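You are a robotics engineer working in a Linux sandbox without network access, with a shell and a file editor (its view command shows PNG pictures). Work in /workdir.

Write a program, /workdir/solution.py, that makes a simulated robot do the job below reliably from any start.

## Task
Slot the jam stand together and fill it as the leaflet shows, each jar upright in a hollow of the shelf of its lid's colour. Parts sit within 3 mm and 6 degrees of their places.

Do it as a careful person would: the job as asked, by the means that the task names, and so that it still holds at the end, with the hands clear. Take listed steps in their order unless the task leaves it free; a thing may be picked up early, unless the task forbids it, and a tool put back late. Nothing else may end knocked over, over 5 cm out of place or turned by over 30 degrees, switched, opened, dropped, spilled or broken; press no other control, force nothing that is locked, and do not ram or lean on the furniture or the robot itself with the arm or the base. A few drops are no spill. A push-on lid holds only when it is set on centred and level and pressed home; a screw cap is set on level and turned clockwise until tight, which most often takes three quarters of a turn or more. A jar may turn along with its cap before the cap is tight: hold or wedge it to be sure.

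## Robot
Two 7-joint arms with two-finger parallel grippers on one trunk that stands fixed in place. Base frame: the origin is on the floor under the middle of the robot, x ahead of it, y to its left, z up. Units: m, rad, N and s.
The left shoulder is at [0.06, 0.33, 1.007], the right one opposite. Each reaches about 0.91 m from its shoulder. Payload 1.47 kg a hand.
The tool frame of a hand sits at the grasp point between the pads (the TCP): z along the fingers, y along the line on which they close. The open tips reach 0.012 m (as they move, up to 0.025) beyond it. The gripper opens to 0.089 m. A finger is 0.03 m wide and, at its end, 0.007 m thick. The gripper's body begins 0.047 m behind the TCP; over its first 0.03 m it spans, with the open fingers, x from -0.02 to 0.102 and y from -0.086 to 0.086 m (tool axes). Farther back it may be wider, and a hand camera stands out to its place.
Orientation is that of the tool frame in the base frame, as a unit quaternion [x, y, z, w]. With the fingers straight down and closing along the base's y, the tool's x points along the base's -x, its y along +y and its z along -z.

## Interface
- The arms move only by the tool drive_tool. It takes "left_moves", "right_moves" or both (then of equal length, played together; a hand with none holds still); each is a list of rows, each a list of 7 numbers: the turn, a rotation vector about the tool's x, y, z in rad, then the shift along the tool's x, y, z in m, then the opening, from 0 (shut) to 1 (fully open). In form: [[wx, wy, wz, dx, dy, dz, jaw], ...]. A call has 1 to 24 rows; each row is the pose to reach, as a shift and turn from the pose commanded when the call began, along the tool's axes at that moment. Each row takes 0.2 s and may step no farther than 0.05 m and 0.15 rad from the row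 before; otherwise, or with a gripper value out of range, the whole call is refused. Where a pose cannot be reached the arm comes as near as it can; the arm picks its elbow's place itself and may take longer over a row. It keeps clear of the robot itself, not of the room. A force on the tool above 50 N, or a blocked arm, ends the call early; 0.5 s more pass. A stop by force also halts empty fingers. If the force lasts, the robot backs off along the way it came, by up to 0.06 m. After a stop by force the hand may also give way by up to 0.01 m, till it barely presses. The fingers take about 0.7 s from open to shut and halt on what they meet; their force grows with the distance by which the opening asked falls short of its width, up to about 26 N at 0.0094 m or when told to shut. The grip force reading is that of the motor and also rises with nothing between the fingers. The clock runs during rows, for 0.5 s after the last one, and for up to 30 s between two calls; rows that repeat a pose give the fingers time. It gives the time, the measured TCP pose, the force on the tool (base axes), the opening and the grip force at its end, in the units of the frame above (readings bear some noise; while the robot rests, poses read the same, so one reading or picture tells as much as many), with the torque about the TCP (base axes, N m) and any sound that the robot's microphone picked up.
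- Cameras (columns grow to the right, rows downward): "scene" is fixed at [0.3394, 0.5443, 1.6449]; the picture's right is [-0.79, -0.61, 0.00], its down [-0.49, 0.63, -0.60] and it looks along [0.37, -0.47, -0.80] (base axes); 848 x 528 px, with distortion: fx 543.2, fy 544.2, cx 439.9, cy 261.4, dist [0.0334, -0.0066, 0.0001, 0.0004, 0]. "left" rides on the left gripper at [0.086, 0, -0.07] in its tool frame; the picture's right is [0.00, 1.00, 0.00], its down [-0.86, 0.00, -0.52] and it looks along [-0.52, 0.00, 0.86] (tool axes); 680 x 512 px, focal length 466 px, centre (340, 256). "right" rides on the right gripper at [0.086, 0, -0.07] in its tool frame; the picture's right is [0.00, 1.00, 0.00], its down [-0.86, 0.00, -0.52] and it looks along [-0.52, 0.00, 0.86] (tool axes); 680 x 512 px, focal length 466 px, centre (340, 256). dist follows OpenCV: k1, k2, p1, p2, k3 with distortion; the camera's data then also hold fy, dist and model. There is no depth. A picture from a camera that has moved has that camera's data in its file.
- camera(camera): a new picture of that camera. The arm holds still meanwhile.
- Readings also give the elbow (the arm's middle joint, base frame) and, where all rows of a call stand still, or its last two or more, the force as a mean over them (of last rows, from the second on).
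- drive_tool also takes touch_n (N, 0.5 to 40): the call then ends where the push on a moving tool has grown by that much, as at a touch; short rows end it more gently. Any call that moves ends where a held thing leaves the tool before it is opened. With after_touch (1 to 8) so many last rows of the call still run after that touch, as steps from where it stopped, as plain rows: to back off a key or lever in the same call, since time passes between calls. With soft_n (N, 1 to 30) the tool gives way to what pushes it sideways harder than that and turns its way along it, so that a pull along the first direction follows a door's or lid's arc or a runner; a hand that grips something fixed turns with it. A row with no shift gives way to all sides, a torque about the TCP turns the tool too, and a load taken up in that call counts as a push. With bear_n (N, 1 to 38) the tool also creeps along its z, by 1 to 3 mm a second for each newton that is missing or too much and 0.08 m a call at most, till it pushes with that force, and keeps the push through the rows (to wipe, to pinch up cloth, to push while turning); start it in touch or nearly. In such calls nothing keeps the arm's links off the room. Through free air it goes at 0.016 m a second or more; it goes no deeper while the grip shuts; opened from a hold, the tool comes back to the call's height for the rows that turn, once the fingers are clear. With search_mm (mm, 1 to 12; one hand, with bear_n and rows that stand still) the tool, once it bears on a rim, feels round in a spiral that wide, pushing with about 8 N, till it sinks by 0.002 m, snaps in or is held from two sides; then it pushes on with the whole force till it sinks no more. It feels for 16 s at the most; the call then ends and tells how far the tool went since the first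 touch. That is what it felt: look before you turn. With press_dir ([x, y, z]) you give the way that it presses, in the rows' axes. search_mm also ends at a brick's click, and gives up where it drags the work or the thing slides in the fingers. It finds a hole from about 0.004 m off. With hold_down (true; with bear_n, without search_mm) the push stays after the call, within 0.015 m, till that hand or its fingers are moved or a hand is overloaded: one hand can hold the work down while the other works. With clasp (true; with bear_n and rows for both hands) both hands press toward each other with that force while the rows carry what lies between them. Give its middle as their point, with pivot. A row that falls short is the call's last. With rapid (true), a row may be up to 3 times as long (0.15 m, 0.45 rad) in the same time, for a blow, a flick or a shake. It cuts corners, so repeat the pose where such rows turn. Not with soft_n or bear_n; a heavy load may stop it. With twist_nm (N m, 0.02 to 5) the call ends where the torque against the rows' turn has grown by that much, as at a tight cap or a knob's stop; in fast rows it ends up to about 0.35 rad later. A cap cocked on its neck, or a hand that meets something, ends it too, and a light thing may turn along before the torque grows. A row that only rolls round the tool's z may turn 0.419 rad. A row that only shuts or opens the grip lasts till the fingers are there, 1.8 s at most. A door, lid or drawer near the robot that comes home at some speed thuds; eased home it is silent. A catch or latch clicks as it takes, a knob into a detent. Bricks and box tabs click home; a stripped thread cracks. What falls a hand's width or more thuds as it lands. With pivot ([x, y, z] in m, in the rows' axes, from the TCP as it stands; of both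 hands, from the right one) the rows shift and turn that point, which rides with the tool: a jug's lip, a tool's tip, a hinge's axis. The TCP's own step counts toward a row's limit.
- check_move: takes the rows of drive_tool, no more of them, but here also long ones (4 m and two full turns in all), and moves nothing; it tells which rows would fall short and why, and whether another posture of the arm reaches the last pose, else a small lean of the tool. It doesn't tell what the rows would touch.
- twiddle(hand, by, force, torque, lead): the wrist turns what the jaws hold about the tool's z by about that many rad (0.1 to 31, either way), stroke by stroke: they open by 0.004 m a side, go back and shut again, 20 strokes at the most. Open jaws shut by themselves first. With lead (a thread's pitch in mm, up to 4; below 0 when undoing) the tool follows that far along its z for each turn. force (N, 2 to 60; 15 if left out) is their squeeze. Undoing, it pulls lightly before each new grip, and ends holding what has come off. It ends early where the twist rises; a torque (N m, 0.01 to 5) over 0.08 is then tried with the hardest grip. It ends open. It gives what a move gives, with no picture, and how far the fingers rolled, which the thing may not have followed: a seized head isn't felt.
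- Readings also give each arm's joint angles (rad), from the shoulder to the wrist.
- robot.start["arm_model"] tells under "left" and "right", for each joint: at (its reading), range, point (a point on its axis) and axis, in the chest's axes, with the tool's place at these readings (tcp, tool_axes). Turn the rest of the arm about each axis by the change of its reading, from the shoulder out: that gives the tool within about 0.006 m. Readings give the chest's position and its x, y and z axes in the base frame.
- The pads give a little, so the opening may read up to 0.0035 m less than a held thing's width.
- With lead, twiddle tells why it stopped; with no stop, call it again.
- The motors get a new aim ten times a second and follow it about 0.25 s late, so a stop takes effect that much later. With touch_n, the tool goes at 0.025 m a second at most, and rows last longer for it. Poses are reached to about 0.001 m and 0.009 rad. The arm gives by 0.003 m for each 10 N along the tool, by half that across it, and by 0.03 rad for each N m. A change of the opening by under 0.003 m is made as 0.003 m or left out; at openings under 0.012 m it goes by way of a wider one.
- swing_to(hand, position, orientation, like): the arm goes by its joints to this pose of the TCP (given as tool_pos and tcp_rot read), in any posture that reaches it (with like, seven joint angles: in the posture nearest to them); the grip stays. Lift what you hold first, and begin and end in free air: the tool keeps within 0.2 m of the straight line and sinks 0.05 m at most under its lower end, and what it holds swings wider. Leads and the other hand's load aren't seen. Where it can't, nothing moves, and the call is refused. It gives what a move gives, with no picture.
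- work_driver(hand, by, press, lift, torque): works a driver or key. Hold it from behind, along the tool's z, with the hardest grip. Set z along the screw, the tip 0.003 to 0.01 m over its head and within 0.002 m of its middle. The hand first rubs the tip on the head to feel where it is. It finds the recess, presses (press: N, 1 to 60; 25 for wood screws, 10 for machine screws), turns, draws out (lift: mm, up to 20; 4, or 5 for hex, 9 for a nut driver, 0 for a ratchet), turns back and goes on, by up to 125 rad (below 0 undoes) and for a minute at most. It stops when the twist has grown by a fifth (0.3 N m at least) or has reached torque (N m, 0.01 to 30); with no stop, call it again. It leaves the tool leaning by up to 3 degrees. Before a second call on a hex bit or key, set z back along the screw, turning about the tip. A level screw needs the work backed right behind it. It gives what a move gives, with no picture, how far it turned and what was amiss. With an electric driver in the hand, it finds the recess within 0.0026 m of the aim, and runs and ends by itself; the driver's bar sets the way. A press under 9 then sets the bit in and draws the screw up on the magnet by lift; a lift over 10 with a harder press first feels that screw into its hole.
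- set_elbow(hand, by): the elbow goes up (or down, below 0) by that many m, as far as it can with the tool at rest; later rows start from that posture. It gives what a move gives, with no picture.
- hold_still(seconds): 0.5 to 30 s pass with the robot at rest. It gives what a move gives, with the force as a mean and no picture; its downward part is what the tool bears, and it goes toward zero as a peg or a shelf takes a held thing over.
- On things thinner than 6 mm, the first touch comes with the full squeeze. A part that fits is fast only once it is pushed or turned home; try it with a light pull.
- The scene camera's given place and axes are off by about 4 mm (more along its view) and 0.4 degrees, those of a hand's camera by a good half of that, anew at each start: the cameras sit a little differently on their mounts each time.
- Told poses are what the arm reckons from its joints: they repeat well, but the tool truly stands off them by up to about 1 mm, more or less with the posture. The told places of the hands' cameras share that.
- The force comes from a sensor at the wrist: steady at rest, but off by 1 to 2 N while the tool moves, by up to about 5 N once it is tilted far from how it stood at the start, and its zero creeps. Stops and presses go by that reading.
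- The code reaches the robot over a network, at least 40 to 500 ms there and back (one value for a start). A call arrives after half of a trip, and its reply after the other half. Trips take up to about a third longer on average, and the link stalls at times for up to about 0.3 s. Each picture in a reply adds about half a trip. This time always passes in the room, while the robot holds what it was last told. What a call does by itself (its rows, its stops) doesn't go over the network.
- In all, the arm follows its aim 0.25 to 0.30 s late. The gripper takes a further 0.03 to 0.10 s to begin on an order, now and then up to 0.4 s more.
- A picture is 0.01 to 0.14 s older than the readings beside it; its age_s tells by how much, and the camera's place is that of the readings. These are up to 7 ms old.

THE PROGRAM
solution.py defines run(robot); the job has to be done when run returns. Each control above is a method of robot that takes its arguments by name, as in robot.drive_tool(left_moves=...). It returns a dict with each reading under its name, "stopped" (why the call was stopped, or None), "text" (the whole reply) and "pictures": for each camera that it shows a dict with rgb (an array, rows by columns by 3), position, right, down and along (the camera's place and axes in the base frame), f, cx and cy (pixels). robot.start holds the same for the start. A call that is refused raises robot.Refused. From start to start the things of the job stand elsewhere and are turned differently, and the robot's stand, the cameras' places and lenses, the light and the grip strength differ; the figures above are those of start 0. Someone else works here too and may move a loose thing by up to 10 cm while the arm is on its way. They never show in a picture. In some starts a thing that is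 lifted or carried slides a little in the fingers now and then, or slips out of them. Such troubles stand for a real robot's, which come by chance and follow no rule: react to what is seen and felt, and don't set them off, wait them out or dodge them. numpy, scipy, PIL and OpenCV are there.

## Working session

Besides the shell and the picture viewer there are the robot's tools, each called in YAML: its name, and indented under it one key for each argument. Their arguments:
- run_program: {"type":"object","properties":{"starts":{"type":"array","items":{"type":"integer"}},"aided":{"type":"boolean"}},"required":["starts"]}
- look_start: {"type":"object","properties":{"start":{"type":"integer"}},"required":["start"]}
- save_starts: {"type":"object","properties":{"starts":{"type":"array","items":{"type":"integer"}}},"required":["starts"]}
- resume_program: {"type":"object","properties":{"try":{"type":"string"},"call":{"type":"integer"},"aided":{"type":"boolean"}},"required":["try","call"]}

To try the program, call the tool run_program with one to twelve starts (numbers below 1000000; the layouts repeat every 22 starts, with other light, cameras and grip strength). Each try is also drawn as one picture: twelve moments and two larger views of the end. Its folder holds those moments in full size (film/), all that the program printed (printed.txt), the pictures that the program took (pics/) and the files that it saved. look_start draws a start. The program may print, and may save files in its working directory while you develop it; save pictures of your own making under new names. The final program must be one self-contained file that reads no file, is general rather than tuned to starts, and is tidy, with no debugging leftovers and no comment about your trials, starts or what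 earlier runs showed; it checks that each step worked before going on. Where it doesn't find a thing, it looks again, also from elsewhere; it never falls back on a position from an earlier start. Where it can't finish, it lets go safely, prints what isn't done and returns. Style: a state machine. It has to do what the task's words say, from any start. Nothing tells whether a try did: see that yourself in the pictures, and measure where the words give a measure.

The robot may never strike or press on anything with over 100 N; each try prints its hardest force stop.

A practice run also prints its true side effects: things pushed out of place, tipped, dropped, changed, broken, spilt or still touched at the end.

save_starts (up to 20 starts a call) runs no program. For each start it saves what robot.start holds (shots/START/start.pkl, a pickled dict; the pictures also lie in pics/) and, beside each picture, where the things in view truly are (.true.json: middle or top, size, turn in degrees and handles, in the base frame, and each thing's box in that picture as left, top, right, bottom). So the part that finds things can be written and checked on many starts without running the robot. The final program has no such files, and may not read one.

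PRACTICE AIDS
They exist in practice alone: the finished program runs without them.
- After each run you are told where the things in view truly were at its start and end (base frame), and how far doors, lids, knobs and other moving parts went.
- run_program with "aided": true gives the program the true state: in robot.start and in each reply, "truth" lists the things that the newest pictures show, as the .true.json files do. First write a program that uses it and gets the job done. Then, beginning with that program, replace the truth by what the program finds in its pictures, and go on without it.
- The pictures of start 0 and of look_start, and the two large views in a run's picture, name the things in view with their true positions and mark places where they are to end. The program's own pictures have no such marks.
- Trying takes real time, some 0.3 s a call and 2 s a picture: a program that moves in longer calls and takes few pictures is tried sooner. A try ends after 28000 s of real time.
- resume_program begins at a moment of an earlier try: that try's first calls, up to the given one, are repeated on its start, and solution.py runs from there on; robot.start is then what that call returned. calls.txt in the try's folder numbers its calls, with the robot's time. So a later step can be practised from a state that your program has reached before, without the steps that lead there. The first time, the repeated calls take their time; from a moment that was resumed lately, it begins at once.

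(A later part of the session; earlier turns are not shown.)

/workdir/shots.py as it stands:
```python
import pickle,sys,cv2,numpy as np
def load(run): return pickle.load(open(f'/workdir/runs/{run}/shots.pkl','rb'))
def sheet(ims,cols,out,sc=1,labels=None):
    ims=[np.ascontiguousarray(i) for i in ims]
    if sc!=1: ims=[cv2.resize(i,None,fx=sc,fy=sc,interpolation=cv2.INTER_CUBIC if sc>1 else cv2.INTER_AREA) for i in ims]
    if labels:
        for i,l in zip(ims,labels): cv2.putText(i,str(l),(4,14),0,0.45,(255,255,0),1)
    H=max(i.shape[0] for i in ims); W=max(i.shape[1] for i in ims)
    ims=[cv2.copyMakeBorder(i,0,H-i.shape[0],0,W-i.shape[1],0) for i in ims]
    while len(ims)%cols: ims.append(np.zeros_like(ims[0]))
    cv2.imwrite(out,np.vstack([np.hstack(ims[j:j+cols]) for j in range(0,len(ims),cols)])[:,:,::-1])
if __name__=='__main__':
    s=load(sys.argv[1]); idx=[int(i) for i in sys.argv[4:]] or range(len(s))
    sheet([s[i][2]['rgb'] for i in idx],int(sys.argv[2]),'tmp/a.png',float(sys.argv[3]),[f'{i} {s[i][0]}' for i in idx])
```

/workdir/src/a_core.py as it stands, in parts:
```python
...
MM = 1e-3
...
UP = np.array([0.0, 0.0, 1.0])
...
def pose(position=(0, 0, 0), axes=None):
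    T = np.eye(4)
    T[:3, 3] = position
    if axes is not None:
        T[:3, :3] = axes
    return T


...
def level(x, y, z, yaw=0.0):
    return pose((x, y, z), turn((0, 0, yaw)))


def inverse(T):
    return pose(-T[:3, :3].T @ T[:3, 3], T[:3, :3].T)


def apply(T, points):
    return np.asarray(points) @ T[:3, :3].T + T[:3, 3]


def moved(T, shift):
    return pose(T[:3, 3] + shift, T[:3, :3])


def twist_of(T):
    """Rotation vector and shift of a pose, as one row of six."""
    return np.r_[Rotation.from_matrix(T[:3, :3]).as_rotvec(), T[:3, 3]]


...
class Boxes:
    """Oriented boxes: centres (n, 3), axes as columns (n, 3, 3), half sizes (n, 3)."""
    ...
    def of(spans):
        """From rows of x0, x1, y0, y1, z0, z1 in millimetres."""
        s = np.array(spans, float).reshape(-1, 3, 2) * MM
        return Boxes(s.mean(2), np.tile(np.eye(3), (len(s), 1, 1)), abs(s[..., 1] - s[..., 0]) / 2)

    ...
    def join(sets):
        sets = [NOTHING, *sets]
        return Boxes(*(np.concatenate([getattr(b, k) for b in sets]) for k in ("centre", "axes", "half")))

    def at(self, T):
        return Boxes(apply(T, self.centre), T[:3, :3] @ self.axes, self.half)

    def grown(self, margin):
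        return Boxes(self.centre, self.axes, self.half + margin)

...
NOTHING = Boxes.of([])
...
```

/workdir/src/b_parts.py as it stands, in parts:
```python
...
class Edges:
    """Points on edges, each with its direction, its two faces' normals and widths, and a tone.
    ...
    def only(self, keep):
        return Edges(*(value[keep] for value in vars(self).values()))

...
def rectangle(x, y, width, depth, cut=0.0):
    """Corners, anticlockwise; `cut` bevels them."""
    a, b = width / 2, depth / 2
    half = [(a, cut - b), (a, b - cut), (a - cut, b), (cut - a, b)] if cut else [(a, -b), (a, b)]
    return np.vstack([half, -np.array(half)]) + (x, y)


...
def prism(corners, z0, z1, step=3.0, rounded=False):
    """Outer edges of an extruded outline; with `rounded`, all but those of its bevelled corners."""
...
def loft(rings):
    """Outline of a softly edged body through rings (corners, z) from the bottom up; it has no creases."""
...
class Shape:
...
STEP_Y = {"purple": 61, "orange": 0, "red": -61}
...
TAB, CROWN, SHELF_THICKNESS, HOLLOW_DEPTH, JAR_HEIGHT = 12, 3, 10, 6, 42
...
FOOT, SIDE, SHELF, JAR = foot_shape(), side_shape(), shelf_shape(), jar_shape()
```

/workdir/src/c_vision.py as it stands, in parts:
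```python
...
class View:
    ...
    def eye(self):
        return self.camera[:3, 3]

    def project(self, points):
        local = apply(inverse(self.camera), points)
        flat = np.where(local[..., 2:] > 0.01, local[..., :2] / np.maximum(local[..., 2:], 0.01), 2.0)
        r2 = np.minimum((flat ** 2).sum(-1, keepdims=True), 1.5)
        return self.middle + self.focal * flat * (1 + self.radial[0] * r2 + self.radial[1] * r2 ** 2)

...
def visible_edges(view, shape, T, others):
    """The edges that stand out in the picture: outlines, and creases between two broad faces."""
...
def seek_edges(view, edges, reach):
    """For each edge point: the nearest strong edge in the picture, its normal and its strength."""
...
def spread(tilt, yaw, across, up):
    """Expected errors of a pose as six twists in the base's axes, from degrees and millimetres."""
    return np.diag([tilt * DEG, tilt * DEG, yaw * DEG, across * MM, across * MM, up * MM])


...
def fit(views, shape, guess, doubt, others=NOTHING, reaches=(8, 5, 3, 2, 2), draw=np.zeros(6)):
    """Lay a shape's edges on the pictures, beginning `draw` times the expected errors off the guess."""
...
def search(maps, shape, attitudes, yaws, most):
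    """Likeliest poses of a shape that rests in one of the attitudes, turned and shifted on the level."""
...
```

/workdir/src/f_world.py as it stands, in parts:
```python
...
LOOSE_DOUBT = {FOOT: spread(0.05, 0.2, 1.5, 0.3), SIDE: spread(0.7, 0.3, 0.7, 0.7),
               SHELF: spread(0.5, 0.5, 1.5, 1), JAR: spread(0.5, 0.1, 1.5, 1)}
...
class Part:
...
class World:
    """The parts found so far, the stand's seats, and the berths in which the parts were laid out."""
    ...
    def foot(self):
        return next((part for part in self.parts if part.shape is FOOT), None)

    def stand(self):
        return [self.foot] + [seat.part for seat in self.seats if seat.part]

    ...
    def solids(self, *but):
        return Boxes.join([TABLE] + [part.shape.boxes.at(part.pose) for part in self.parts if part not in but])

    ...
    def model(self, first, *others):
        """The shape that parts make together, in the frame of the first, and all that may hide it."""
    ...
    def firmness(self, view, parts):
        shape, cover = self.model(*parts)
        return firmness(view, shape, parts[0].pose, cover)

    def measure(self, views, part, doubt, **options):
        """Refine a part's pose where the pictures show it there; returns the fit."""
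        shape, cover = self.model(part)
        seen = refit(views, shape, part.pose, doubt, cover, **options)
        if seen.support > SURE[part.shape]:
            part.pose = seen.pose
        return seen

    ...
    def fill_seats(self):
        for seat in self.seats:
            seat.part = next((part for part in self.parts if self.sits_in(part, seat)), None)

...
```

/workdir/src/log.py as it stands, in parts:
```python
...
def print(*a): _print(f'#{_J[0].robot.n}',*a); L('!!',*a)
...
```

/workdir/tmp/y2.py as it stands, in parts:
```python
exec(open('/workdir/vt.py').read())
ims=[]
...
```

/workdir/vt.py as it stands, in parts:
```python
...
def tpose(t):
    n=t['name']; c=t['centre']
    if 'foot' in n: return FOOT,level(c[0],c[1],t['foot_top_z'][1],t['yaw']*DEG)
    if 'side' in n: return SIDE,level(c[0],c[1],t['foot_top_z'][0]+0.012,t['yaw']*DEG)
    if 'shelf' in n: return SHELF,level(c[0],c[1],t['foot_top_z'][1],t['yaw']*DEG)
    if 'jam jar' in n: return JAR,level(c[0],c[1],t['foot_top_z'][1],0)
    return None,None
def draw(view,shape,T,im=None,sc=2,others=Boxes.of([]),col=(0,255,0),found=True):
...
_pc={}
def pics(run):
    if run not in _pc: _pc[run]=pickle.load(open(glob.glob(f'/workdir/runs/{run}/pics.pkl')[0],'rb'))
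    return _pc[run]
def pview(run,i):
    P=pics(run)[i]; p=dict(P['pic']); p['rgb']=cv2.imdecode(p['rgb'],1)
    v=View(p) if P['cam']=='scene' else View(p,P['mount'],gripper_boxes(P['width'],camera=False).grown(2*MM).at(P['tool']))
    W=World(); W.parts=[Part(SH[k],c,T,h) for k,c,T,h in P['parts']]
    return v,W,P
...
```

View /workdir/tmp/a.png

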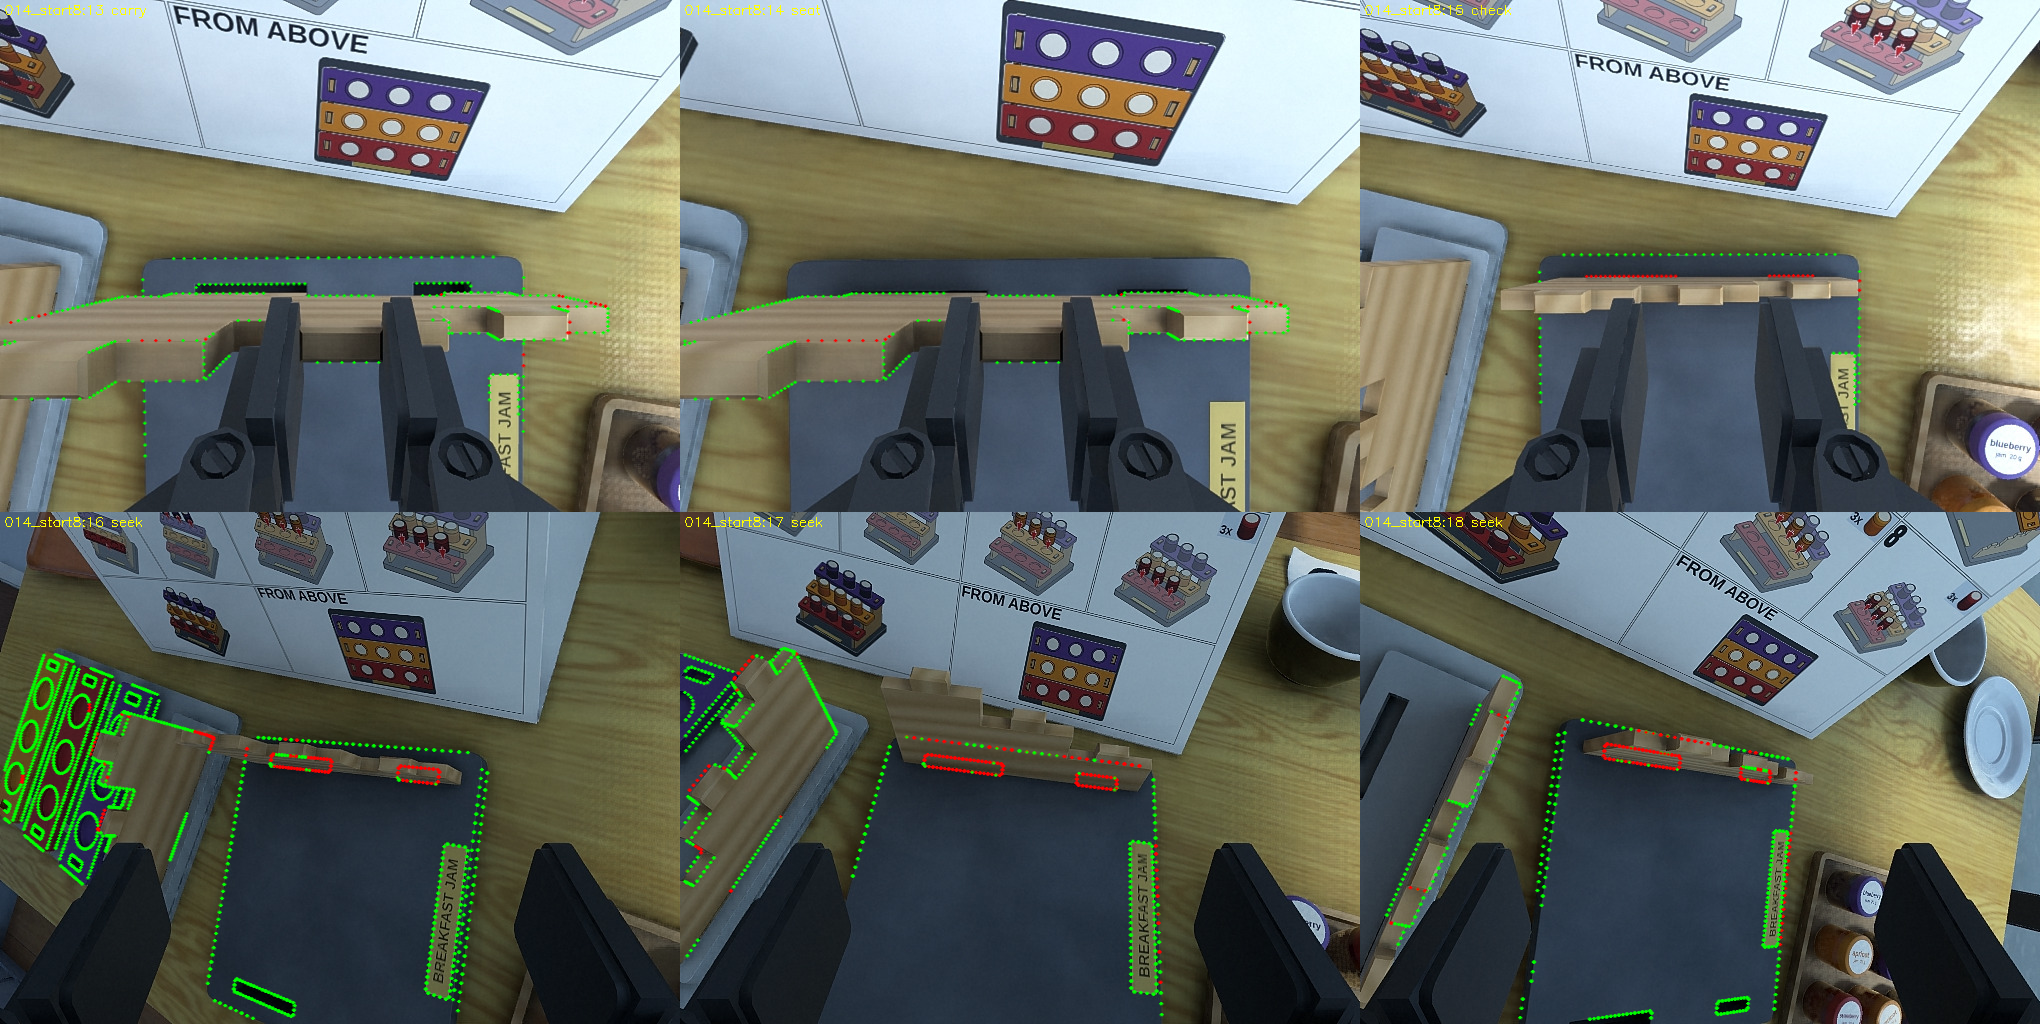

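```bash
cd /workdir && cat > bench.py <<'E'
exec(open('/workdir/vt.py').read())
def triples(pattern):
    """(run, index, views, true world) for each inspect/seek triple; parts set from truth"""
    for f in sorted(glob.glob(f'/workdir/runs/{pattern}/pics.pkl')):
        run=f.split('/')[-2]; P=pics(run); i=0; known={}
        while i<len(P):
            trip=i+2<len(P) and P[i]['state'] in('inspect','seek') and all(P[i+k]['state']==P[i]['state'] and P[i+k]['cam']==P[i]['cam'] for k in(1,2))
            for p in P[i:i+(3 if trip else 1)]:
                for t in p['truth'] or []:
                    if not tpose(t)[0]: continue
                    L=known.setdefault(t['name'],[]); n={SIDE:2,JAR:3}.get(tpose(t)[0],1)
                    L[:]=[u for u in L if np.linalg.norm(np.subtract(u['centre'],t['centre']))>.008]+[t]; del L[:-n]
            if trip:
                W=World(); W.parts=[Part(tpose(t)[0],t['name'].split()[0] if tpose(t)[0] in(SHELF,JAR) else None,tpose(t)[1]) for L in known.values() for t in L]
                yield run,i,[pview(run,i+k)[0] for k in range(3)],W; i+=3
            else: i+=1
        _pc.clear()
E
cat > tmp/y3.py <<'E'
exec(open('/workdir/bench.py').read())
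for run,i,vs,W in triples('014_start[1235799]*'):
    if sum(W.firmness(v,[W.foot]) for v in vs)<5: continue
    W0=pview(run,i)[1]
    for p in W.parts:
        if p.shape in(SHELF,SIDE): W.measure(vs,p,LOOSE_DOUBT[p.shape])
    sh,cov=W.model(W.foot); T=W.foot.pose; out=[]
    for dx in(-9,-6,-3,0,3,6,9):
        f=fit(vs,sh,T@level(dx*MM,0,0),LOOSE_DOUBT[FOOT],cov); e=twist_of(inverse(T)@f.pose)*1e3
        out.append(f'{e[3]:5.1f}:{f.support:.2f}')
        if dx==0: e0=e
    print(run[4:],i,[round(W.firmness(v,[W.foot])) for v in vs],*out,np.round(e0[4:],1))
E
python3 tmp/y3.py
```

```text
start1 28 [52, 80, 84]  -6.8:0.51  -0.3:0.61  -0.3:0.60  -0.3:0.61  -0.3:0.61  -0.2:0.60   9.7:0.66 [-1.3 -0.4]
start1 31 [50, 75, 78] -10.2:0.56  -0.5:0.62  -0.4:0.62  -0.4:0.61  -0.4:0.61   3.4:0.51   9.6:0.62 [-1.5 -0.5]
start1 34 [45, 17, 0]  -7.7:0.57  -0.2:0.46   0.9:0.82   1.0:0.81   1.2:0.73   3.6:0.55  10.0:0.66 [-1.3  0.2]
start1 43 [27, 66, 41]  -9.2:0.43  -0.4:0.75  -0.4:0.75  -0.4:0.75  -0.4:0.75  -0.3:0.76   9.5:0.57 [-1.3 -0.4]
start11 28 [48, 82, 81]  -9.5:0.50   0.4:0.56   0.4:0.55   0.4:0.55   0.4:0.56   0.4:0.56   7.1:0.37 [0.6 0.1]
start11 43 [25, 66, 50]  -9.6:0.41   0.3:0.71   0.4:0.71   0.4:0.71   0.4:0.71   0.4:0.71  10.7:0.53 [0.4 0.3]
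start11 47 [25, 55, 50] -10.6:0.50  -4.5:0.39   0.4:0.74   0.5:0.74   0.5:0.74   0.5:0.74   8.5:0.35 [0.6 0.1]
start11 56 [1, 59, 28]  -9.9:0.46   0.6:0.67   0.6:0.67   0.7:0.67   0.7:0.67   4.2:0.50   7.8:0.36 [0.4 0.1]
start11 62 [1, 40, 28] -11.0:0.33   0.4:0.67   0.5:0.67   0.5:0.67   0.5:0.68   4.0:0.54  10.6:0.53 [0.4 0.1]
start11 65 [16, 13, 15] -12.1:0.43   0.5:0.77   0.6:0.77   0.6:0.77   0.6:0.77   0.6:0.77   7.5:0.42 [0.6 0.1]
start11 69 [14, 11, 15] -11.3:0.61 -11.1:0.62   0.4:0.80   0.5:0.80   0.5:0.80   0.5:0.80   7.7:0.41 [ 0.5 -0.1]
start2 33 [82, 80, 81]  -7.0:0.35  -0.1:0.55  -0.1:0.55  -0.1:0.55  -0.1:0.55  -0.1:0.55   8.8:0.30 [ 1.4 -0.5]
start2 42 [74, 52, 74]  -5.4:0.46  -0.3:0.56  -0.3:0.57  -0.3:0.57  -0.3:0.56  -0.3:0.56  10.1:0.49 [-0.1  0.2]
start2 51 [60, 17, 54]  -4.4:0.58  -0.4:0.63  -0.2:0.61  -0.2:0.61  -0.2:0.61  -0.1:0.61  10.0:0.42 [1.5 0. ]
start2 108 [55, 18, 54]  -4.2:0.56  -0.1:0.62  -0.1:0.62  -0.0:0.62  -0.0:0.62  -0.0:0.63  10.5:0.47 [ 1.4 -0.4]
start3 28 [81, 84, 69]  -2.8:0.60  -0.2:0.57  -0.1:0.57  -0.1:0.57  -0.1:0.57  -0.1:0.57  10.3:0.50 [ 0.  -0.1]
start3 37 [75, 53, 71]  -3.1:0.59  -0.1:0.66  -0.1:0.66  -0.1:0.66  -0.1:0.66  -0.1:0.66  10.2:0.46 [0.2 0.3]
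start3 41 [75, 51, 55]  -3.2:0.60  -0.5:0.67  -0.4:0.67  -0.4:0.67  -0.4:0.67  -0.4:0.67  10.1:0.45 [ 0.2 -0. ]
start3 50 [54, 13, 58]  -3.4:0.62  -0.2:0.72  -0.2:0.72  -0.2:0.72  -0.2:0.72  -0.2:0.72   6.6:0.29 [ 0.2 -0.2]
start3 54 [54, 12, 55]  -3.4:0.63  -0.5:0.72  -0.5:0.72  -0.5:0.72  -0.5:0.72  -0.5:0.72   9.0:0.28 [ 0.1 -0.2]
start3 58 [54, 13, 58]  -3.2:0.63  -0.5:0.72  -0.5:0.72  -0.5:0.72  -0.5:0.72  -0.5:0.72   9.9:0.39 [0.3 0. ]
start3 115 [54, 13, 54]  -3.8:0.56  -0.3:0.77  -0.3:0.77  -0.3:0.77  -0.3:0.77  -0.2:0.77  10.2:0.44 [0.5 0.3]
start5 11 [84, 84, 87]  -1.5:0.94  -1.5:0.95  -1.5:0.94  -1.5:0.95  -1.5:0.95  -1.5:0.95  12.3:0.37 [0.3 0. ]
start5 20 [98, 111, 113]  -8.1:0.29  -0.4:0.86  -0.4:0.86  -0.4:0.86  -0.4:0.86  -0.4:0.86   7.6:0.33 [1.3 0. ]
start5 35 [48, 76, 84]  -5.2:0.45  -0.4:0.75  -0.4:0.75  -0.3:0.75  -0.3:0.75  -0.3:0.75   9.2:0.41 [ 1.1 -0. ]
start5 39 [47, 76, 84]  -3.2:0.48  -0.7:0.70  -0.6:0.70  -0.6:0.71  -0.6:0.71  -0.6:0.70   8.7:0.41 [ 1.2 -0.3]
start5 48 [26, 72, 47]  -7.2:0.39  -0.4:0.77  -0.4:0.77  -0.4:0.77  -0.4:0.78  -0.3:0.78   9.2:0.46 [ 1.1 -0.2]
start5 57 [16, 48, 17]  -8.9:0.35  -0.5:0.90  -0.4:0.90  -0.4:0.91  -0.4:0.90  -0.4:0.91   9.0:0.47 [1.1 0. ]
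start5 61 [15, 49, 16]  -8.3:0.34  -0.4:0.88  -0.4:0.88  -0.3:0.89  -0.3:0.88  -0.3:0.88   5.9:0.44 [ 1.1 -0.1]
start5 118 [15, 48, 16]  -9.2:0.38  -0.4:0.88  -0.4:0.88  -0.3:0.88  -0.3:0.88  -0.3:0.88   6.0:0.47 [ 1.1 -0.1]
start7 28 [74, 84, 76]  -4.3:0.50  -3.1:0.63  -0.3:0.56  -0.2:0.56  -0.2:0.56  -0.1:0.52   9.6:0.47 [-1.3 -0.1]
start7 37 [74, 48, 64]  -3.2:0.65  -3.2:0.64  -0.5:0.67  -0.5:0.67  -0.4:0.67  -0.4:0.67  10.0:0.46 [-1.4  0.1]
start7 46 [54, 12, 54]  -5.2:0.41  -3.3:0.74  -0.4:0.75  -0.4:0.75  -0.4:0.76   2.7:0.50  10.3:0.46 [-1.3  0. ]
start7 50 [53, 12, 52]  -4.5:0.51  -3.4:0.72  -0.5:0.77  -0.5:0.77  -0.5:0.77   2.9:0.50  11.7:0.46 [-1.6  0.1]
start7 107 [60, 12, 54]  -3.5:0.67  -3.4:0.69  -0.5:0.73  -0.5:0.73  -0.5:0.72  -0.4:0.72  11.1:0.45 [-1.7  0.1]
start9 28 [61, 78, 87]  -9.4:0.53  -1.8:0.63   0.9:0.55   0.9:0.55   1.0:0.55   1.0:0.55   6.3:0.43 [1.8 0.4]
start9 37 [65, 49, 78]  -9.4:0.47  -1.8:0.60   0.7:0.65   0.7:0.66   0.7:0.65   0.8:0.65   5.8:0.47 [1.6 0.1]
start9 44 [42, 32, 62]  -9.1:0.43  -2.7:0.55   0.1:0.77   0.1:0.77   0.1:0.77   4.2:0.47   9.7:0.41 [1.1 0.1]
start9 47 [3, 17, 66]  -9.8:0.52  -2.7:0.57   0.0:0.82   0.1:0.82   0.1:0.82   3.0:0.45   7.5:0.40 [ 1.1 -0.3]
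start9 51 [37, 17, 56]  -7.3:0.40  -2.6:0.56  -0.1:0.71  -0.1:0.70  -0.0:0.70  -0.0:0.69  10.5:0.51 [ 1.  -0.1]
start9 55 [60, 14, 58]  -7.3:0.39  -2.0:0.52   0.1:0.72   0.1:0.72   0.1:0.72   0.1:0.72  10.7:0.52 [1.2 0.2]
start9 59 [55, 14, 58]  -8.4:0.36  -2.0:0.53   0.1:0.74   0.1:0.74   0.2:0.74   0.2:0.77   8.7:0.37 [1.1 0. ]
start9 63 [60, 14, 38]  -7.5:0.39  -2.5:0.52  -0.0:0.82  -0.0:0.81   0.0:0.82   0.0:0.83  10.6:0.52 [1.2 0.1]
start9 67 [60, 14, 38]  -8.3:0.39  -2.3:0.52   0.1:0.82   0.1:0.83   0.1:0.82   2.2:0.52  10.5:0.51 [0.9 0.1]
start9 71 [60, 14, 39]  -7.9:0.39  -2.3:0.59   0.3:0.83   0.3:0.83   0.3:0.83   0.3:0.83  10.7:0.52 [1.1 0.1]
start9 75 [64, 14, 35]  -7.9:0.40  -2.8:0.47   0.2:0.82   0.2:0.82   0.2:0.82   2.3:0.51  10.7:0.55 [1.1 0.1]
```

```bash
cd /workdir && cat > tmp/y4.py <<'E'
exec(open('/workdir/bench.py').read())
ims=[]
for pat,k in(('014_start7',28),('014_start2',108)):
  for run,i,vs,W in triples(pat):
    if i!=k: continue
    for p in W.parts:
        if p.shape in(SHELF,SIDE): W.measure(vs,p,LOOSE_DOUBT[p.shape])
    sh,cov=W.model(W.foot); f=fit(vs,sh,W.foot.pose,LOOSE_DOUBT[FOOT],cov)
    for v in vs:
        c=v.project(f.pose[:3,3]).astype(int); im=draw(v,sh,f.pose,None,2,cov); y0=max(0,min(c[1]-170,512-340)); ims.append(im[2*y0:2*y0+680,2*c[0]-340:2*c[0]+340])
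sheet(ims,3,'/workdir/tmp/a.png',1,list('abcdef'))
E
python3 tmp/y4.py
```

```text
(no output)
```

View /workdir/tmp/a.png

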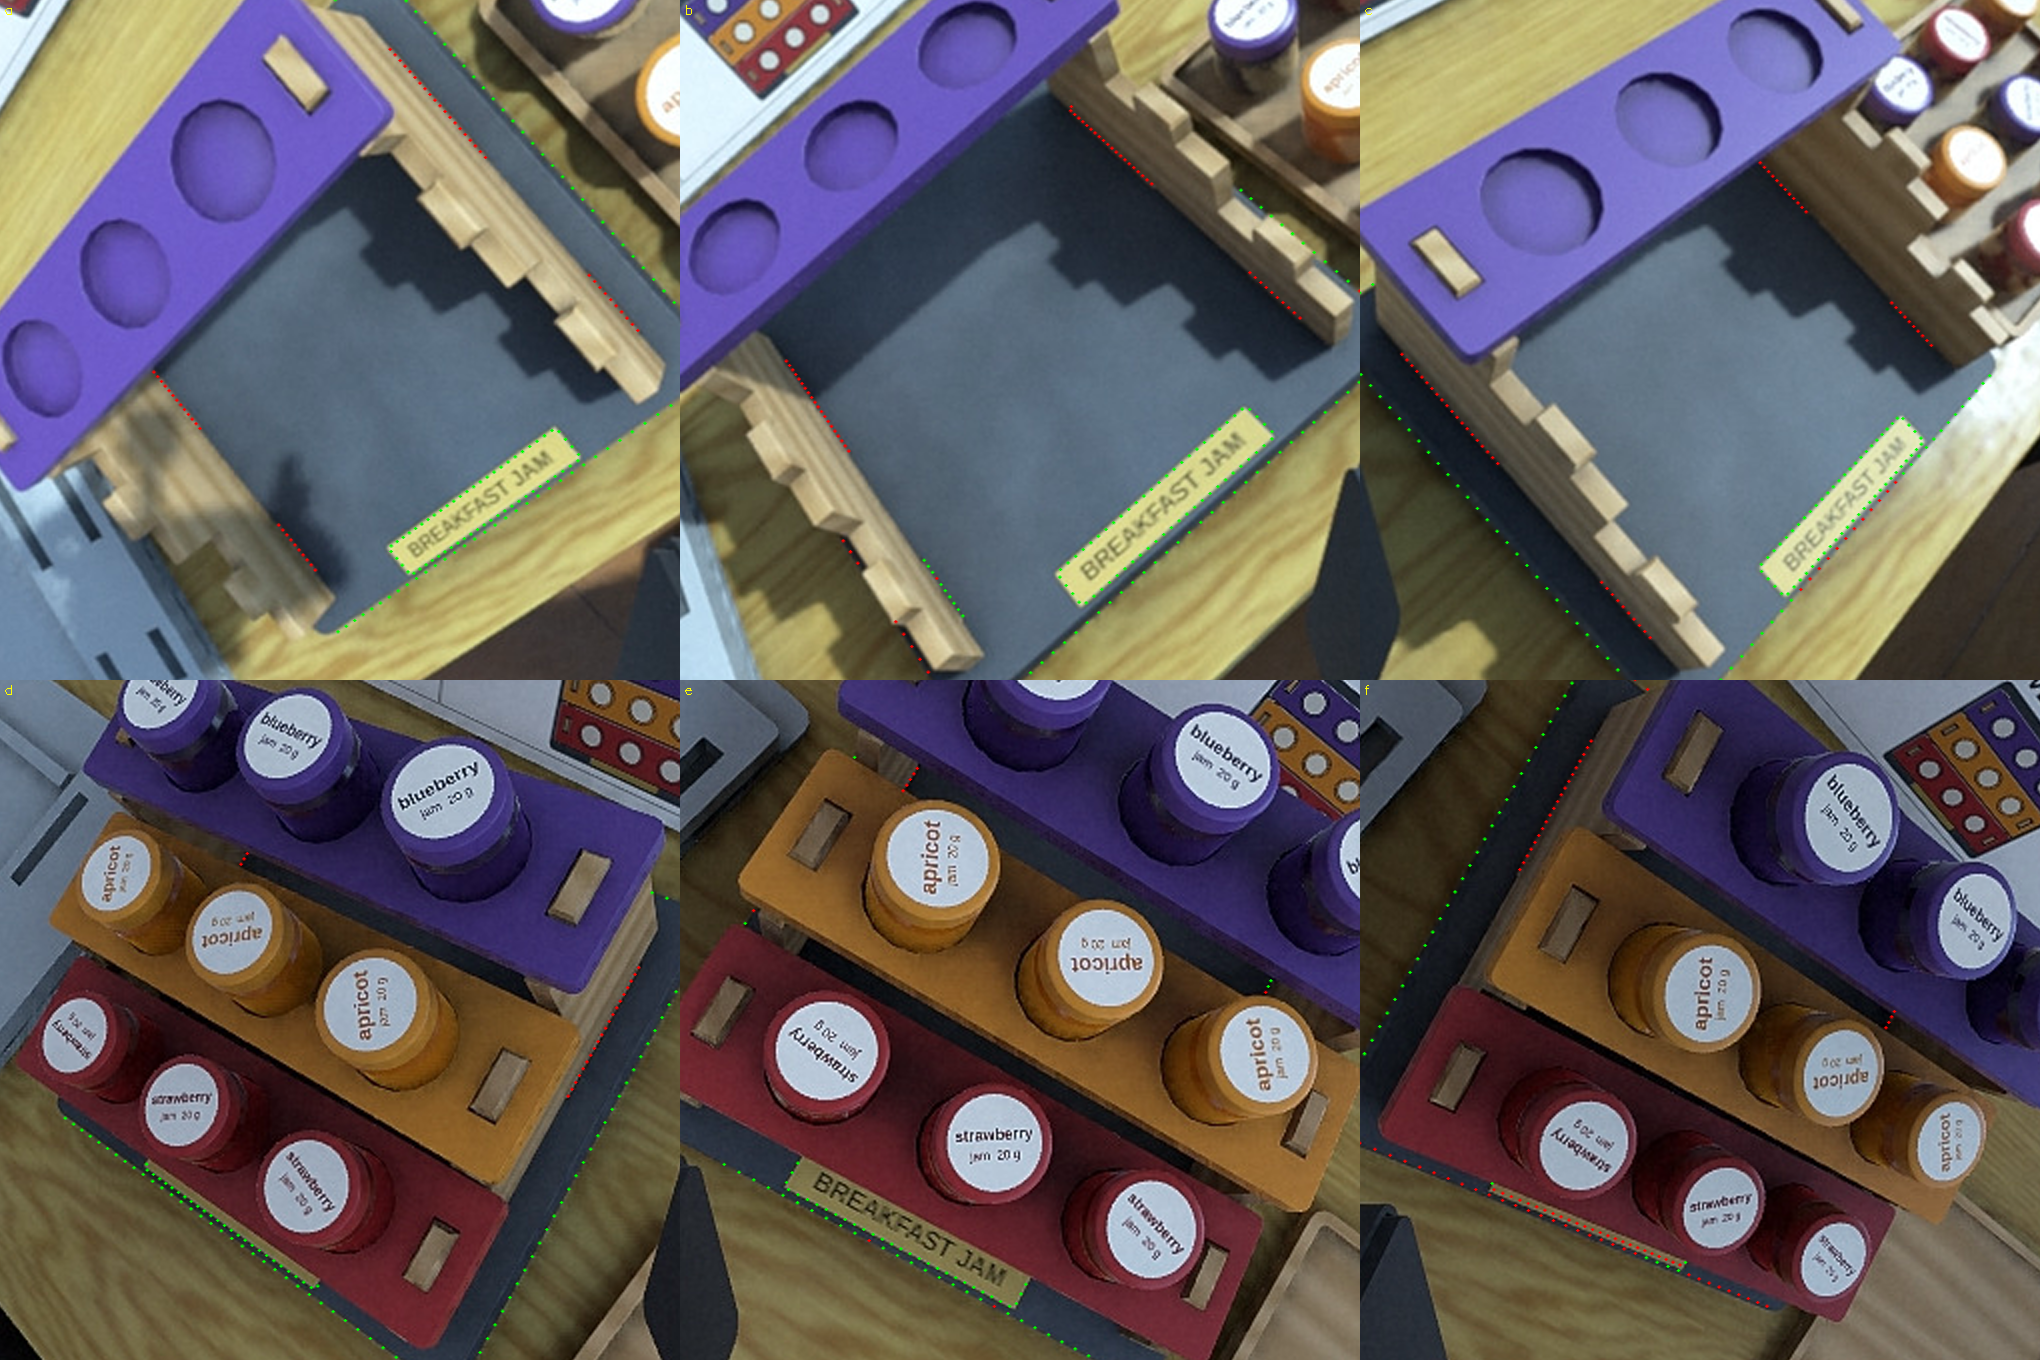

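```bash
cd /workdir && cat > tmp/y5.py <<'E'
exec(open('/workdir/bench.py').read())
ims=[]
def crop(v,T,cov,pt,sc,h=340):
    c=(v.project(apply(T,pt))*sc).astype(int); im=draw(v,SIDE,T,None,sc,cov); im=cv2.copyMakeBorder(im,h,h,h,h,0); return im[c[1]+90:c[1]+2*h-90,c[0]:c[0]+2*h]
for pat,k in(('014_start2',33),):
  for run,i,vs,W in triples(pat):
    if i!=k: continue
    for p in W.parts:
        if p.shape in(SHELF,SIDE): W.measure(vs,p,LOOSE_DOUBT[p.shape])
    W.fill_seats(); s=W.seats[1].part; print(s.pose[2,3])
    for v in vs: ims.append(crop(v,s.pose,W.model(s)[1],(0,0,.07),7))
for r,i in(('014_start8',11),('014_start8',12),('014_start1',12)):
    v,W,P=pview(r,i); ims.append(crop(v,P['fits'][0][2],NOTHING,(0,0,.075) if i==11 else (0,-.061,.045),6))
sheet(ims,3,'/workdir/tmp/a.png',1,list('abcdef'))
print([t for t in P['truth'] if 'side' in t['name']])
E
python3 tmp/y5.py
```

```text
0.7694524935119141
[{'name': 'stepped side', 'centre': [0.42, 0.192, 0.815], 'size': [0.009, 0.183, 0.117], 'yaw': -79.0, 'tilt': 0, 'foot_top_z': [0.756, 0.874]}, {'name': 'stepped side', 'centre': [0.428, 0.148, 0.815], 'size': [0.009, 0.183, 0.117], 'yaw': -79.0, 'tilt': 0, 'foot_top_z': [0.756, 0.873]}]
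```

View /workdir/tmp/a.png

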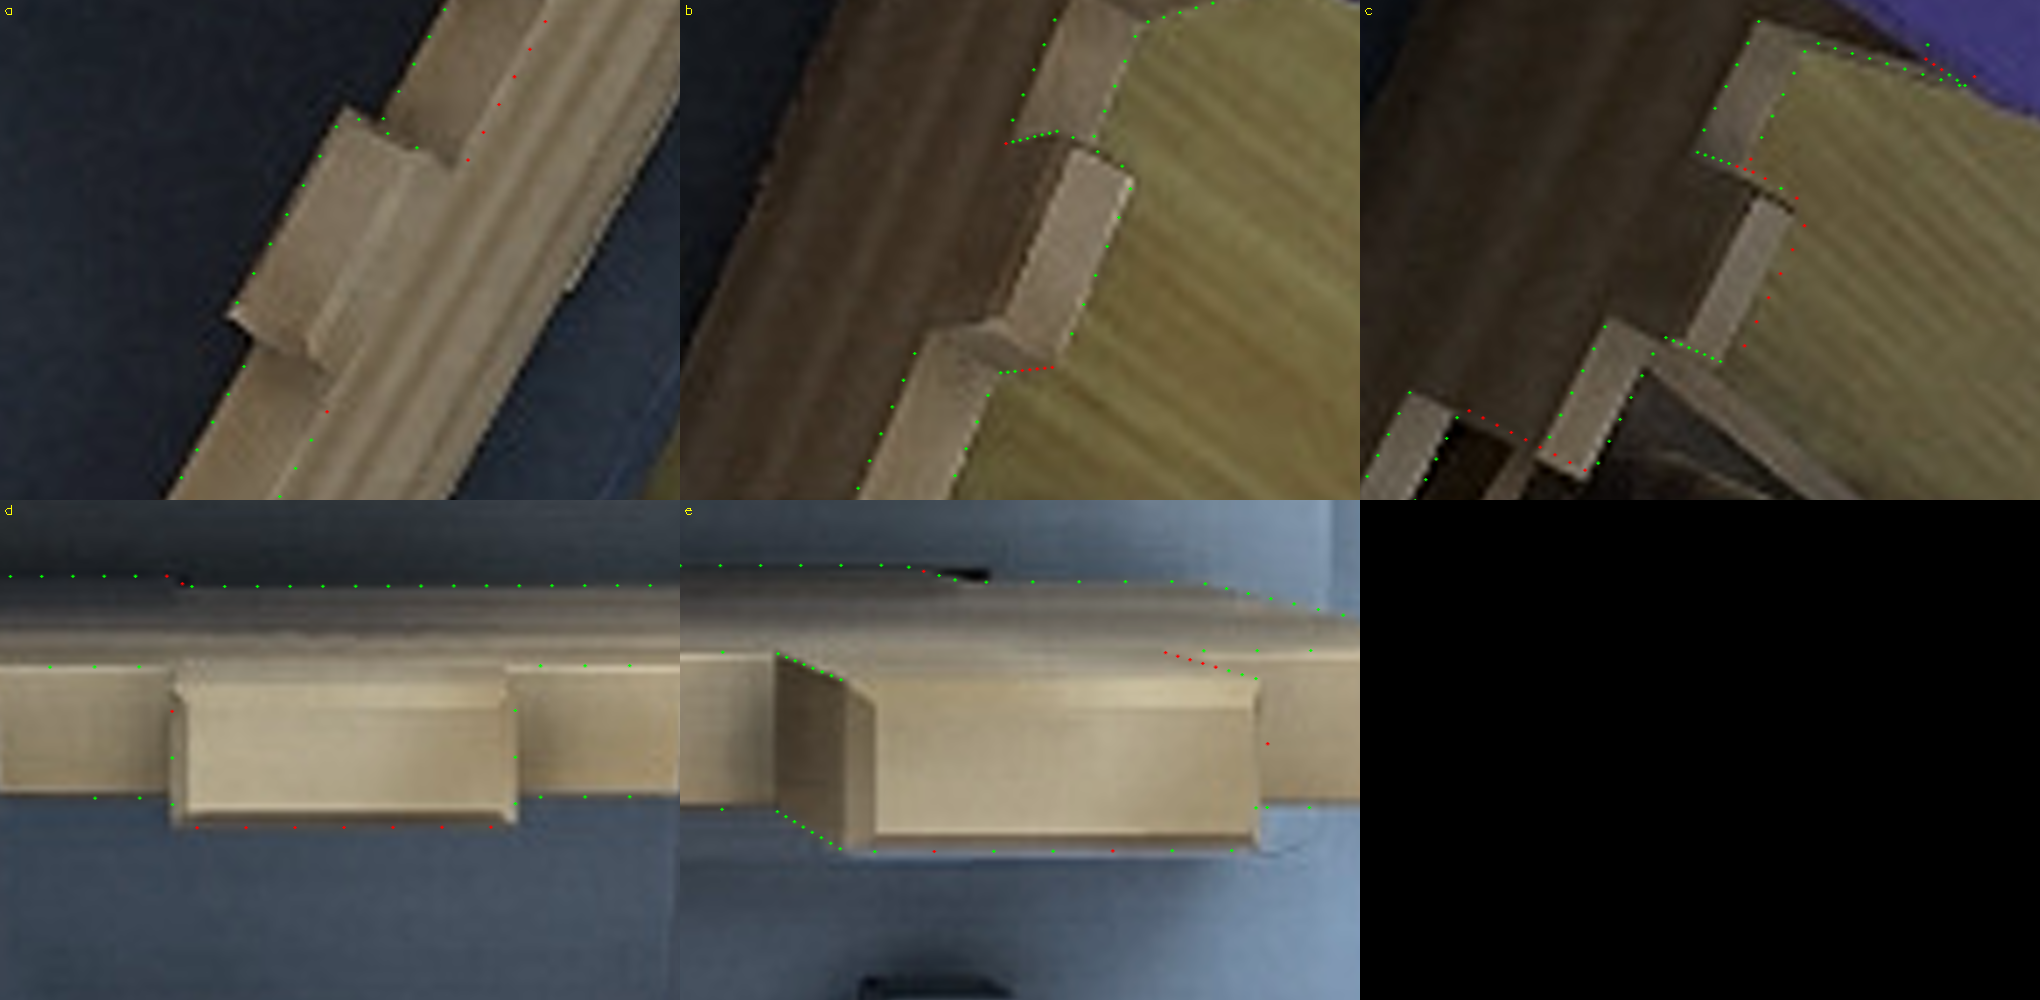

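```bash
cd /workdir && cat > tmp/y6.py <<'E'
exec(open('/workdir/bench.py').read())
def mk(base=93,stem=12,crown=3,inset=1.2,th=4.5,end=91.3,riser=30.3,tw=22):
    outline, spans, tabs = [(-end, 0)], [], []
    for a, b in ((-75, -45), (15, 75)):
        outline += [(a, 0), (a, -TAB), (b, -TAB), (b, 0)]; spans.append((-th, th, a, b, -TAB, 1))
    outline.append((end, 0))
    for y, z in zip(STEP_Y.values(), (base,base-28,base-56)):
        outline += [(outline[-1][0], z), (y - riser if y>-60 else -end, z)]
        spans += [(-th, th, y - riser, end, 0, z), (-th, th, y - tw/2, y + tw/2, z - 1, z + stem)]
        st = rectangle(0, y, 2*th, tw); corners = prism(st, z, z + stem)
        cr = loft([(st, z), (st, z + stem), (rectangle(0, y, 2*th-2*inset, tw-2*inset), z + stem + crown)])
        tabs += [corners.only(corners.along[:, 2] > 0.9), cr.only(cr.point[:, 2] > (z + 1) * MM)]
    body = prism(np.array(outline), -th, th).at(pose(axes=np.roll(np.eye(3), 1, 0)))
    under_tab = (body.normals[..., 2].max(1) > 0.9) & (abs((body.point[:, 1] / MM + 30.5) % 61 - 30.5) < 11.5)
    return Shape(Edges.join([body.only(~under_tab), *tabs]), Boxes.of(spans))
D=[]; Z=[]
for run,i,vs,W in triples('014_start[1235799]*'):
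    for p in W.parts:
        if p.shape in(SHELF,SIDE): W.measure(vs,p,LOOSE_DOUBT[p.shape])
    W.fill_seats(); f=fit(vs,FOOT,W.foot.pose,spread(.05,.5,1.5,1),W.solids(W.foot).grown((2*MM,2*MM,0)))
    Z.append([(f.pose[2,3]-.77)*1e3]+[(s.part.pose[2,3]-.77)*1e3 if s.part else np.nan for s in W.seats[2:5]])
    if len(W.stand())<=4:
        for p in W.parts:
            if p.shape is SIDE: D.append((vs,p.pose,Boxes.join([q.shape.boxes.at(q.pose if q.shape is not FOOT else moved(q.pose,-MM*UP)) for q in W.parts if q is not p]) if p in W.stand() else W.model(p)[1]))
print(np.nanmedian(Z,0),len(D))
def sc(**k):
    sh=mk(**k); F=[fit(vs,sh,T,spread(1,1,1,1),cov,(3,2,2)) for vs,T,cov in D]
    E=[]
    for (vs,T,cov),f in zip(D,F):
        for v in vs:
            e=visible_edges(v,sh,f.pose,cov).at(f.pose)
            if len(e.point): fo,n,s=seek_edges(v,e,2); E.append(s*np.exp(-(((v.project(e.point)-fo)*n).sum(1)/.7)**2))
    return np.concatenate(E).mean(),np.median([f.pose[2,3] for f in F])*1e3,np.mean([f.support for f in F])
k=dict(base=93,stem=12,crown=3,inset=1.2,th=4.5,end=91.3,riser=30.3,tw=22); print(sc(**k))
k.update(base=92,stem=10); best=sc(**k); print(best)
for it in range(2):
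  for n,d in dict(base=.5,stem=.5,crown=.5,inset=.3,th=.15,end=.2,riser=.2,tw=.4).items():
    for s in(1,-1):
        while True:
            q=dict(k); q[n]+=s*d; r=sc(**q)
            if r[0]<=best[0]+2e-4: break
            k,best=q,r
  print(k,best,flush=True)
E
python3 tmp/y6.py
```

```text
[  0.1  102.29  74.64  46.66] 24
(np.float64(0.6312739169221125), np.float64(768.9376404743604), np.float32(0.83673495))
(np.float64(0.6576838599272286), np.float64(770.3515936145064), np.float64(0.8646746454023436))
{'base': 92, 'stem': 11.0, 'crown': 2.5, 'inset': 1.2, 'th': 4.5, 'end': 91.3, 'riser': 30.3, 'tw': 22} (np.float64(0.6725332169050833), np.float64(770.1226356432585), np.float64(0.8647489657752295))
{'base': 92, 'stem': 11.0, 'crown': 2.5, 'inset': 1.2, 'th': 4.5, 'end': 91.3, 'riser': 30.3, 'tw': 22} (np.float64(0.6725332169050833), np.float64(770.1226356432585), np.float64(0.8647489657752295))
```

```bash
cd /workdir && cat > seats.py <<'E'
import sys,glob,re
for f in sorted(glob.glob(f'runs/{sys.argv[1]}/log.txt')):
    line=None; st=''
    for l in open(f):
        if re.match('[A-Z]+ #',l): st=l.split()[0]
        if '==' in l or st=='FINISH':
            if line: print(line)
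            m=re.search(r'== (.*) (\w)\w+ cost \S+ lean (\d+) at\S+ .* w(\d+)',l); line=None
            if m and sys.argv[2] in m[1]: line=f"{f[5:-8].replace('start','')} {m[1][:3]} {m[2]}{m[3]}w{m[4]}{'R' if 'RELAY' in l else ''}:"
        if not line: continue
        m=re.search(r'T(\d+) at.*home\[(\S+) (\S+) (\S+)\]',l)
        if m and st=='SEAT' and ('force on' in l or m[1]!='4'): line+=f' T{m[1]}({m[2]},{m[3]},{m[4]})'
        if l.startswith('!!'): line+=' '+l.strip()[:40]
        if l.startswith('  off') and st=='CHECK': line+=' '+l.strip()[6:]
E
python3 seats.py '01[34]*' shelf
```

```text
013_0 pur l30w58: !! CARRY: the part left the fingers
013_0 pur l30w58: T3(0.1,0.3,10.7) T8(0.9,0.2,0.5) [-0.4 0.1 -0.1]
013_0 ora l30w10: T3(0.7,0.3,2.0) T8(1.0,-0.1,1.2) T14(0.8,0.0,1.1) [-0.0 0.1 0.2]
013_0 red l45w10: T3(0.6,-0.5,1.9) T8(0.9,-0.7,0.9) T14(1.3,-0.7,0.8) [1.0 0.7 -0.1]
013_10 pur r30w58: T3(0.2,0.8,5.4) T8(0.5,0.5,-0.2) [-0.3 0.9 -0.6]
013_10 ora l20w58R: T3(0.3,-0.2,-0.1) 
013_10 ora r30w79: T3(0.2,0.5,10.9) T8(0.5,-0.3,2.2) T14(1.0,0.1,1.0) [-0.2 0.5 -0.2]
013_10 red l20w58R: !! CARRY: the part left the fingers
013_10 red r45w79: T3(0.0,0.2,11.5) T8(-0.2,3.4,11.4) !! SEAT: the part left the fingers
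013_15 pur r20w58: T3(0.1,0.2,0.4) [-0.5 0.1 -0.3]
013_15 ora l45w58R: T3(-0.0,-0.0,0.0) 
013_15 ora r30w79: T3(-0.1,-0.2,10.3) T8(0.9,-0.2,1.5) T14(1.0,-0.5,0.5) [0.0 0.1 -0.4]
013_15 red r30w79: T3(-0.1,-0.1,9.1) T8(0.4,-0.2,0.3) [-0.4 -0.3 -0.8]
013_7 pur l0w58: T3(0.3,0.4,10.3) T8(1.0,-0.6,0.4) [0.3 1.1 -0.1]
013_7 ora l30w79: T3(0.4,0.2,6.5) T8(0.9,-0.0,1.6) T14(1.3,-1.0,1.7) [-1.2 0.3 -0.0]
013_7 red l30w79: T3(0.4,0.5,9.0) T8(0.6,-0.2,1.4) T14(0.8,0.1,1.1) [-2.1 0.1 0.0] !! press [('2.2', 'red shelf', [np.int64 !! press [('1.7', 'red shelf', [np.float !! press [('2.1', 'red shelf', [np.int64
014_1 pur l0w58: T3(0.4,-0.3,4.4) T8(0.5,-0.7,-0.1) [-1.0 0.4 -1.1]
014_1 ora l0w16: T3(-0.0,-0.1,12.3) T8(-0.0,-0.2,1.7) [-0.5 0.4 0.8]
014_11 pur r20w58: T3(-0.2,0.1,5.0) T8(1.1,-0.3,-0.6) [-1.2 0.5 -0.6]
014_11 ora l0w58R: T3(0.2,-0.1,0.3) 
014_11 ora r30w79: T3(0.1,-0.4,10.8) T8(0.2,-0.3,1.8) [-0.3 -0.1 0.5] !! press [('1.8', 'purple shelf', [np.in
014_11 red r30w79: T3(0.0,-0.9,12.9) !! SEAT: the part left the fingers
014_11 red r30w79: !! GRASP: the part left the fingers !! press [('5.5', 'purple shelf', [np.in
014_2 pur r0w58: T3(0.5,-0.1,11.7) T8(0.4,0.7,10.5) T14(0.9,-0.1,-1.2) [-0.3 0.3 -0.4]
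014_2 ora r30w79: T3(0.4,-0.0,9.3) T8(0.2,-0.2,1.4) [-0.5 0.0 0.3]
014_2 red r0w16: T3(0.1,-0.3,1.0) T8(0.1,-0.2,0.8) [-0.0 -0.0 -0.2]
014_3 pur l20w58: T3(0.6,0.6,4.4) T8(0.3,-0.0,-0.8) [-0.1 0.8 -0.0]
014_3 ora l30w79: T3(0.1,1.2,8.3) T8(0.4,0.5,1.4) [0.2 0.3 0.9] !! press [('1.7', 'orange shelf', [np.fl
014_3 red l30w79: T3(0.3,0.3,10.0) T8(0.6,-0.3,1.7) [0.2 0.3 0.8] !! press [('1.9', 'purple shelf', [np.in !! press [('1.5', 'purple shelf', [np.in
014_5 pur l30w58: T3(0.6,-0.2,4.8) T8(0.6,-0.7,0.4) [-0.7 0.3 -0.4] !! press [('1.6', 'purple shelf', [np.in
014_5 ora l45w79: T3(0.3,0.1,3.6) T8(0.4,0.2,3.1) T14(0.9,0.7,2.9) [-0.0 -0.1 -0.6]
014_5 red l45w79: T3(0.5,0.3,4.2) T8(0.6,0.2,2.1) [0.1 -0.1 -0.8] !! press [('2.3', 'purple shelf', [np.in
014_7 pur l0w58: T3(0.4,0.3,10.0) T8(1.0,-0.9,0.2) [-0.2 0.9 -0.5]
014_7 ora l30w79: T3(0.3,0.0,6.2) T8(0.6,0.3,1.3) [-0.3 0.2 -0.1]
014_7 red l30w79: T3(-0.3,-0.2,5.2) T8(0.7,-0.4,1.0) [-0.8 -0.0 0.1] !! press [('1.5', 'purple shelf', [np.in
014_9 pur l45w79: T3(-0.2,0.7,6.2) T8(0.1,-0.4,3.8) T14(-0.1,-0.3,3.1) [0.4 -0.4 -1.7]
014_9 ora l30w79: T3(0.4,0.0,9.9) T8(0.6,-0.6,3.0) T14(1.1,-0.4,1.9) [0.1 -0.2 -1.5]
014_9 red l30w79: T4(-0.5,1.8,21.4) !! SEAT: the part left the fingers !! press [('7.9', 'purple shelf', [np.in !! press [('5.4', 'purple shelf', [np.in !! press [('5.4', 'purple shelf', [np.in !! press [('8.6', 'purple shelf', [np.fl !! press [('4.9', 'purple shelf', [np.in !! press [('5.0', 'purple shelf', [np.in !! press [('4.9', 'purple shelf', [np.in
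```

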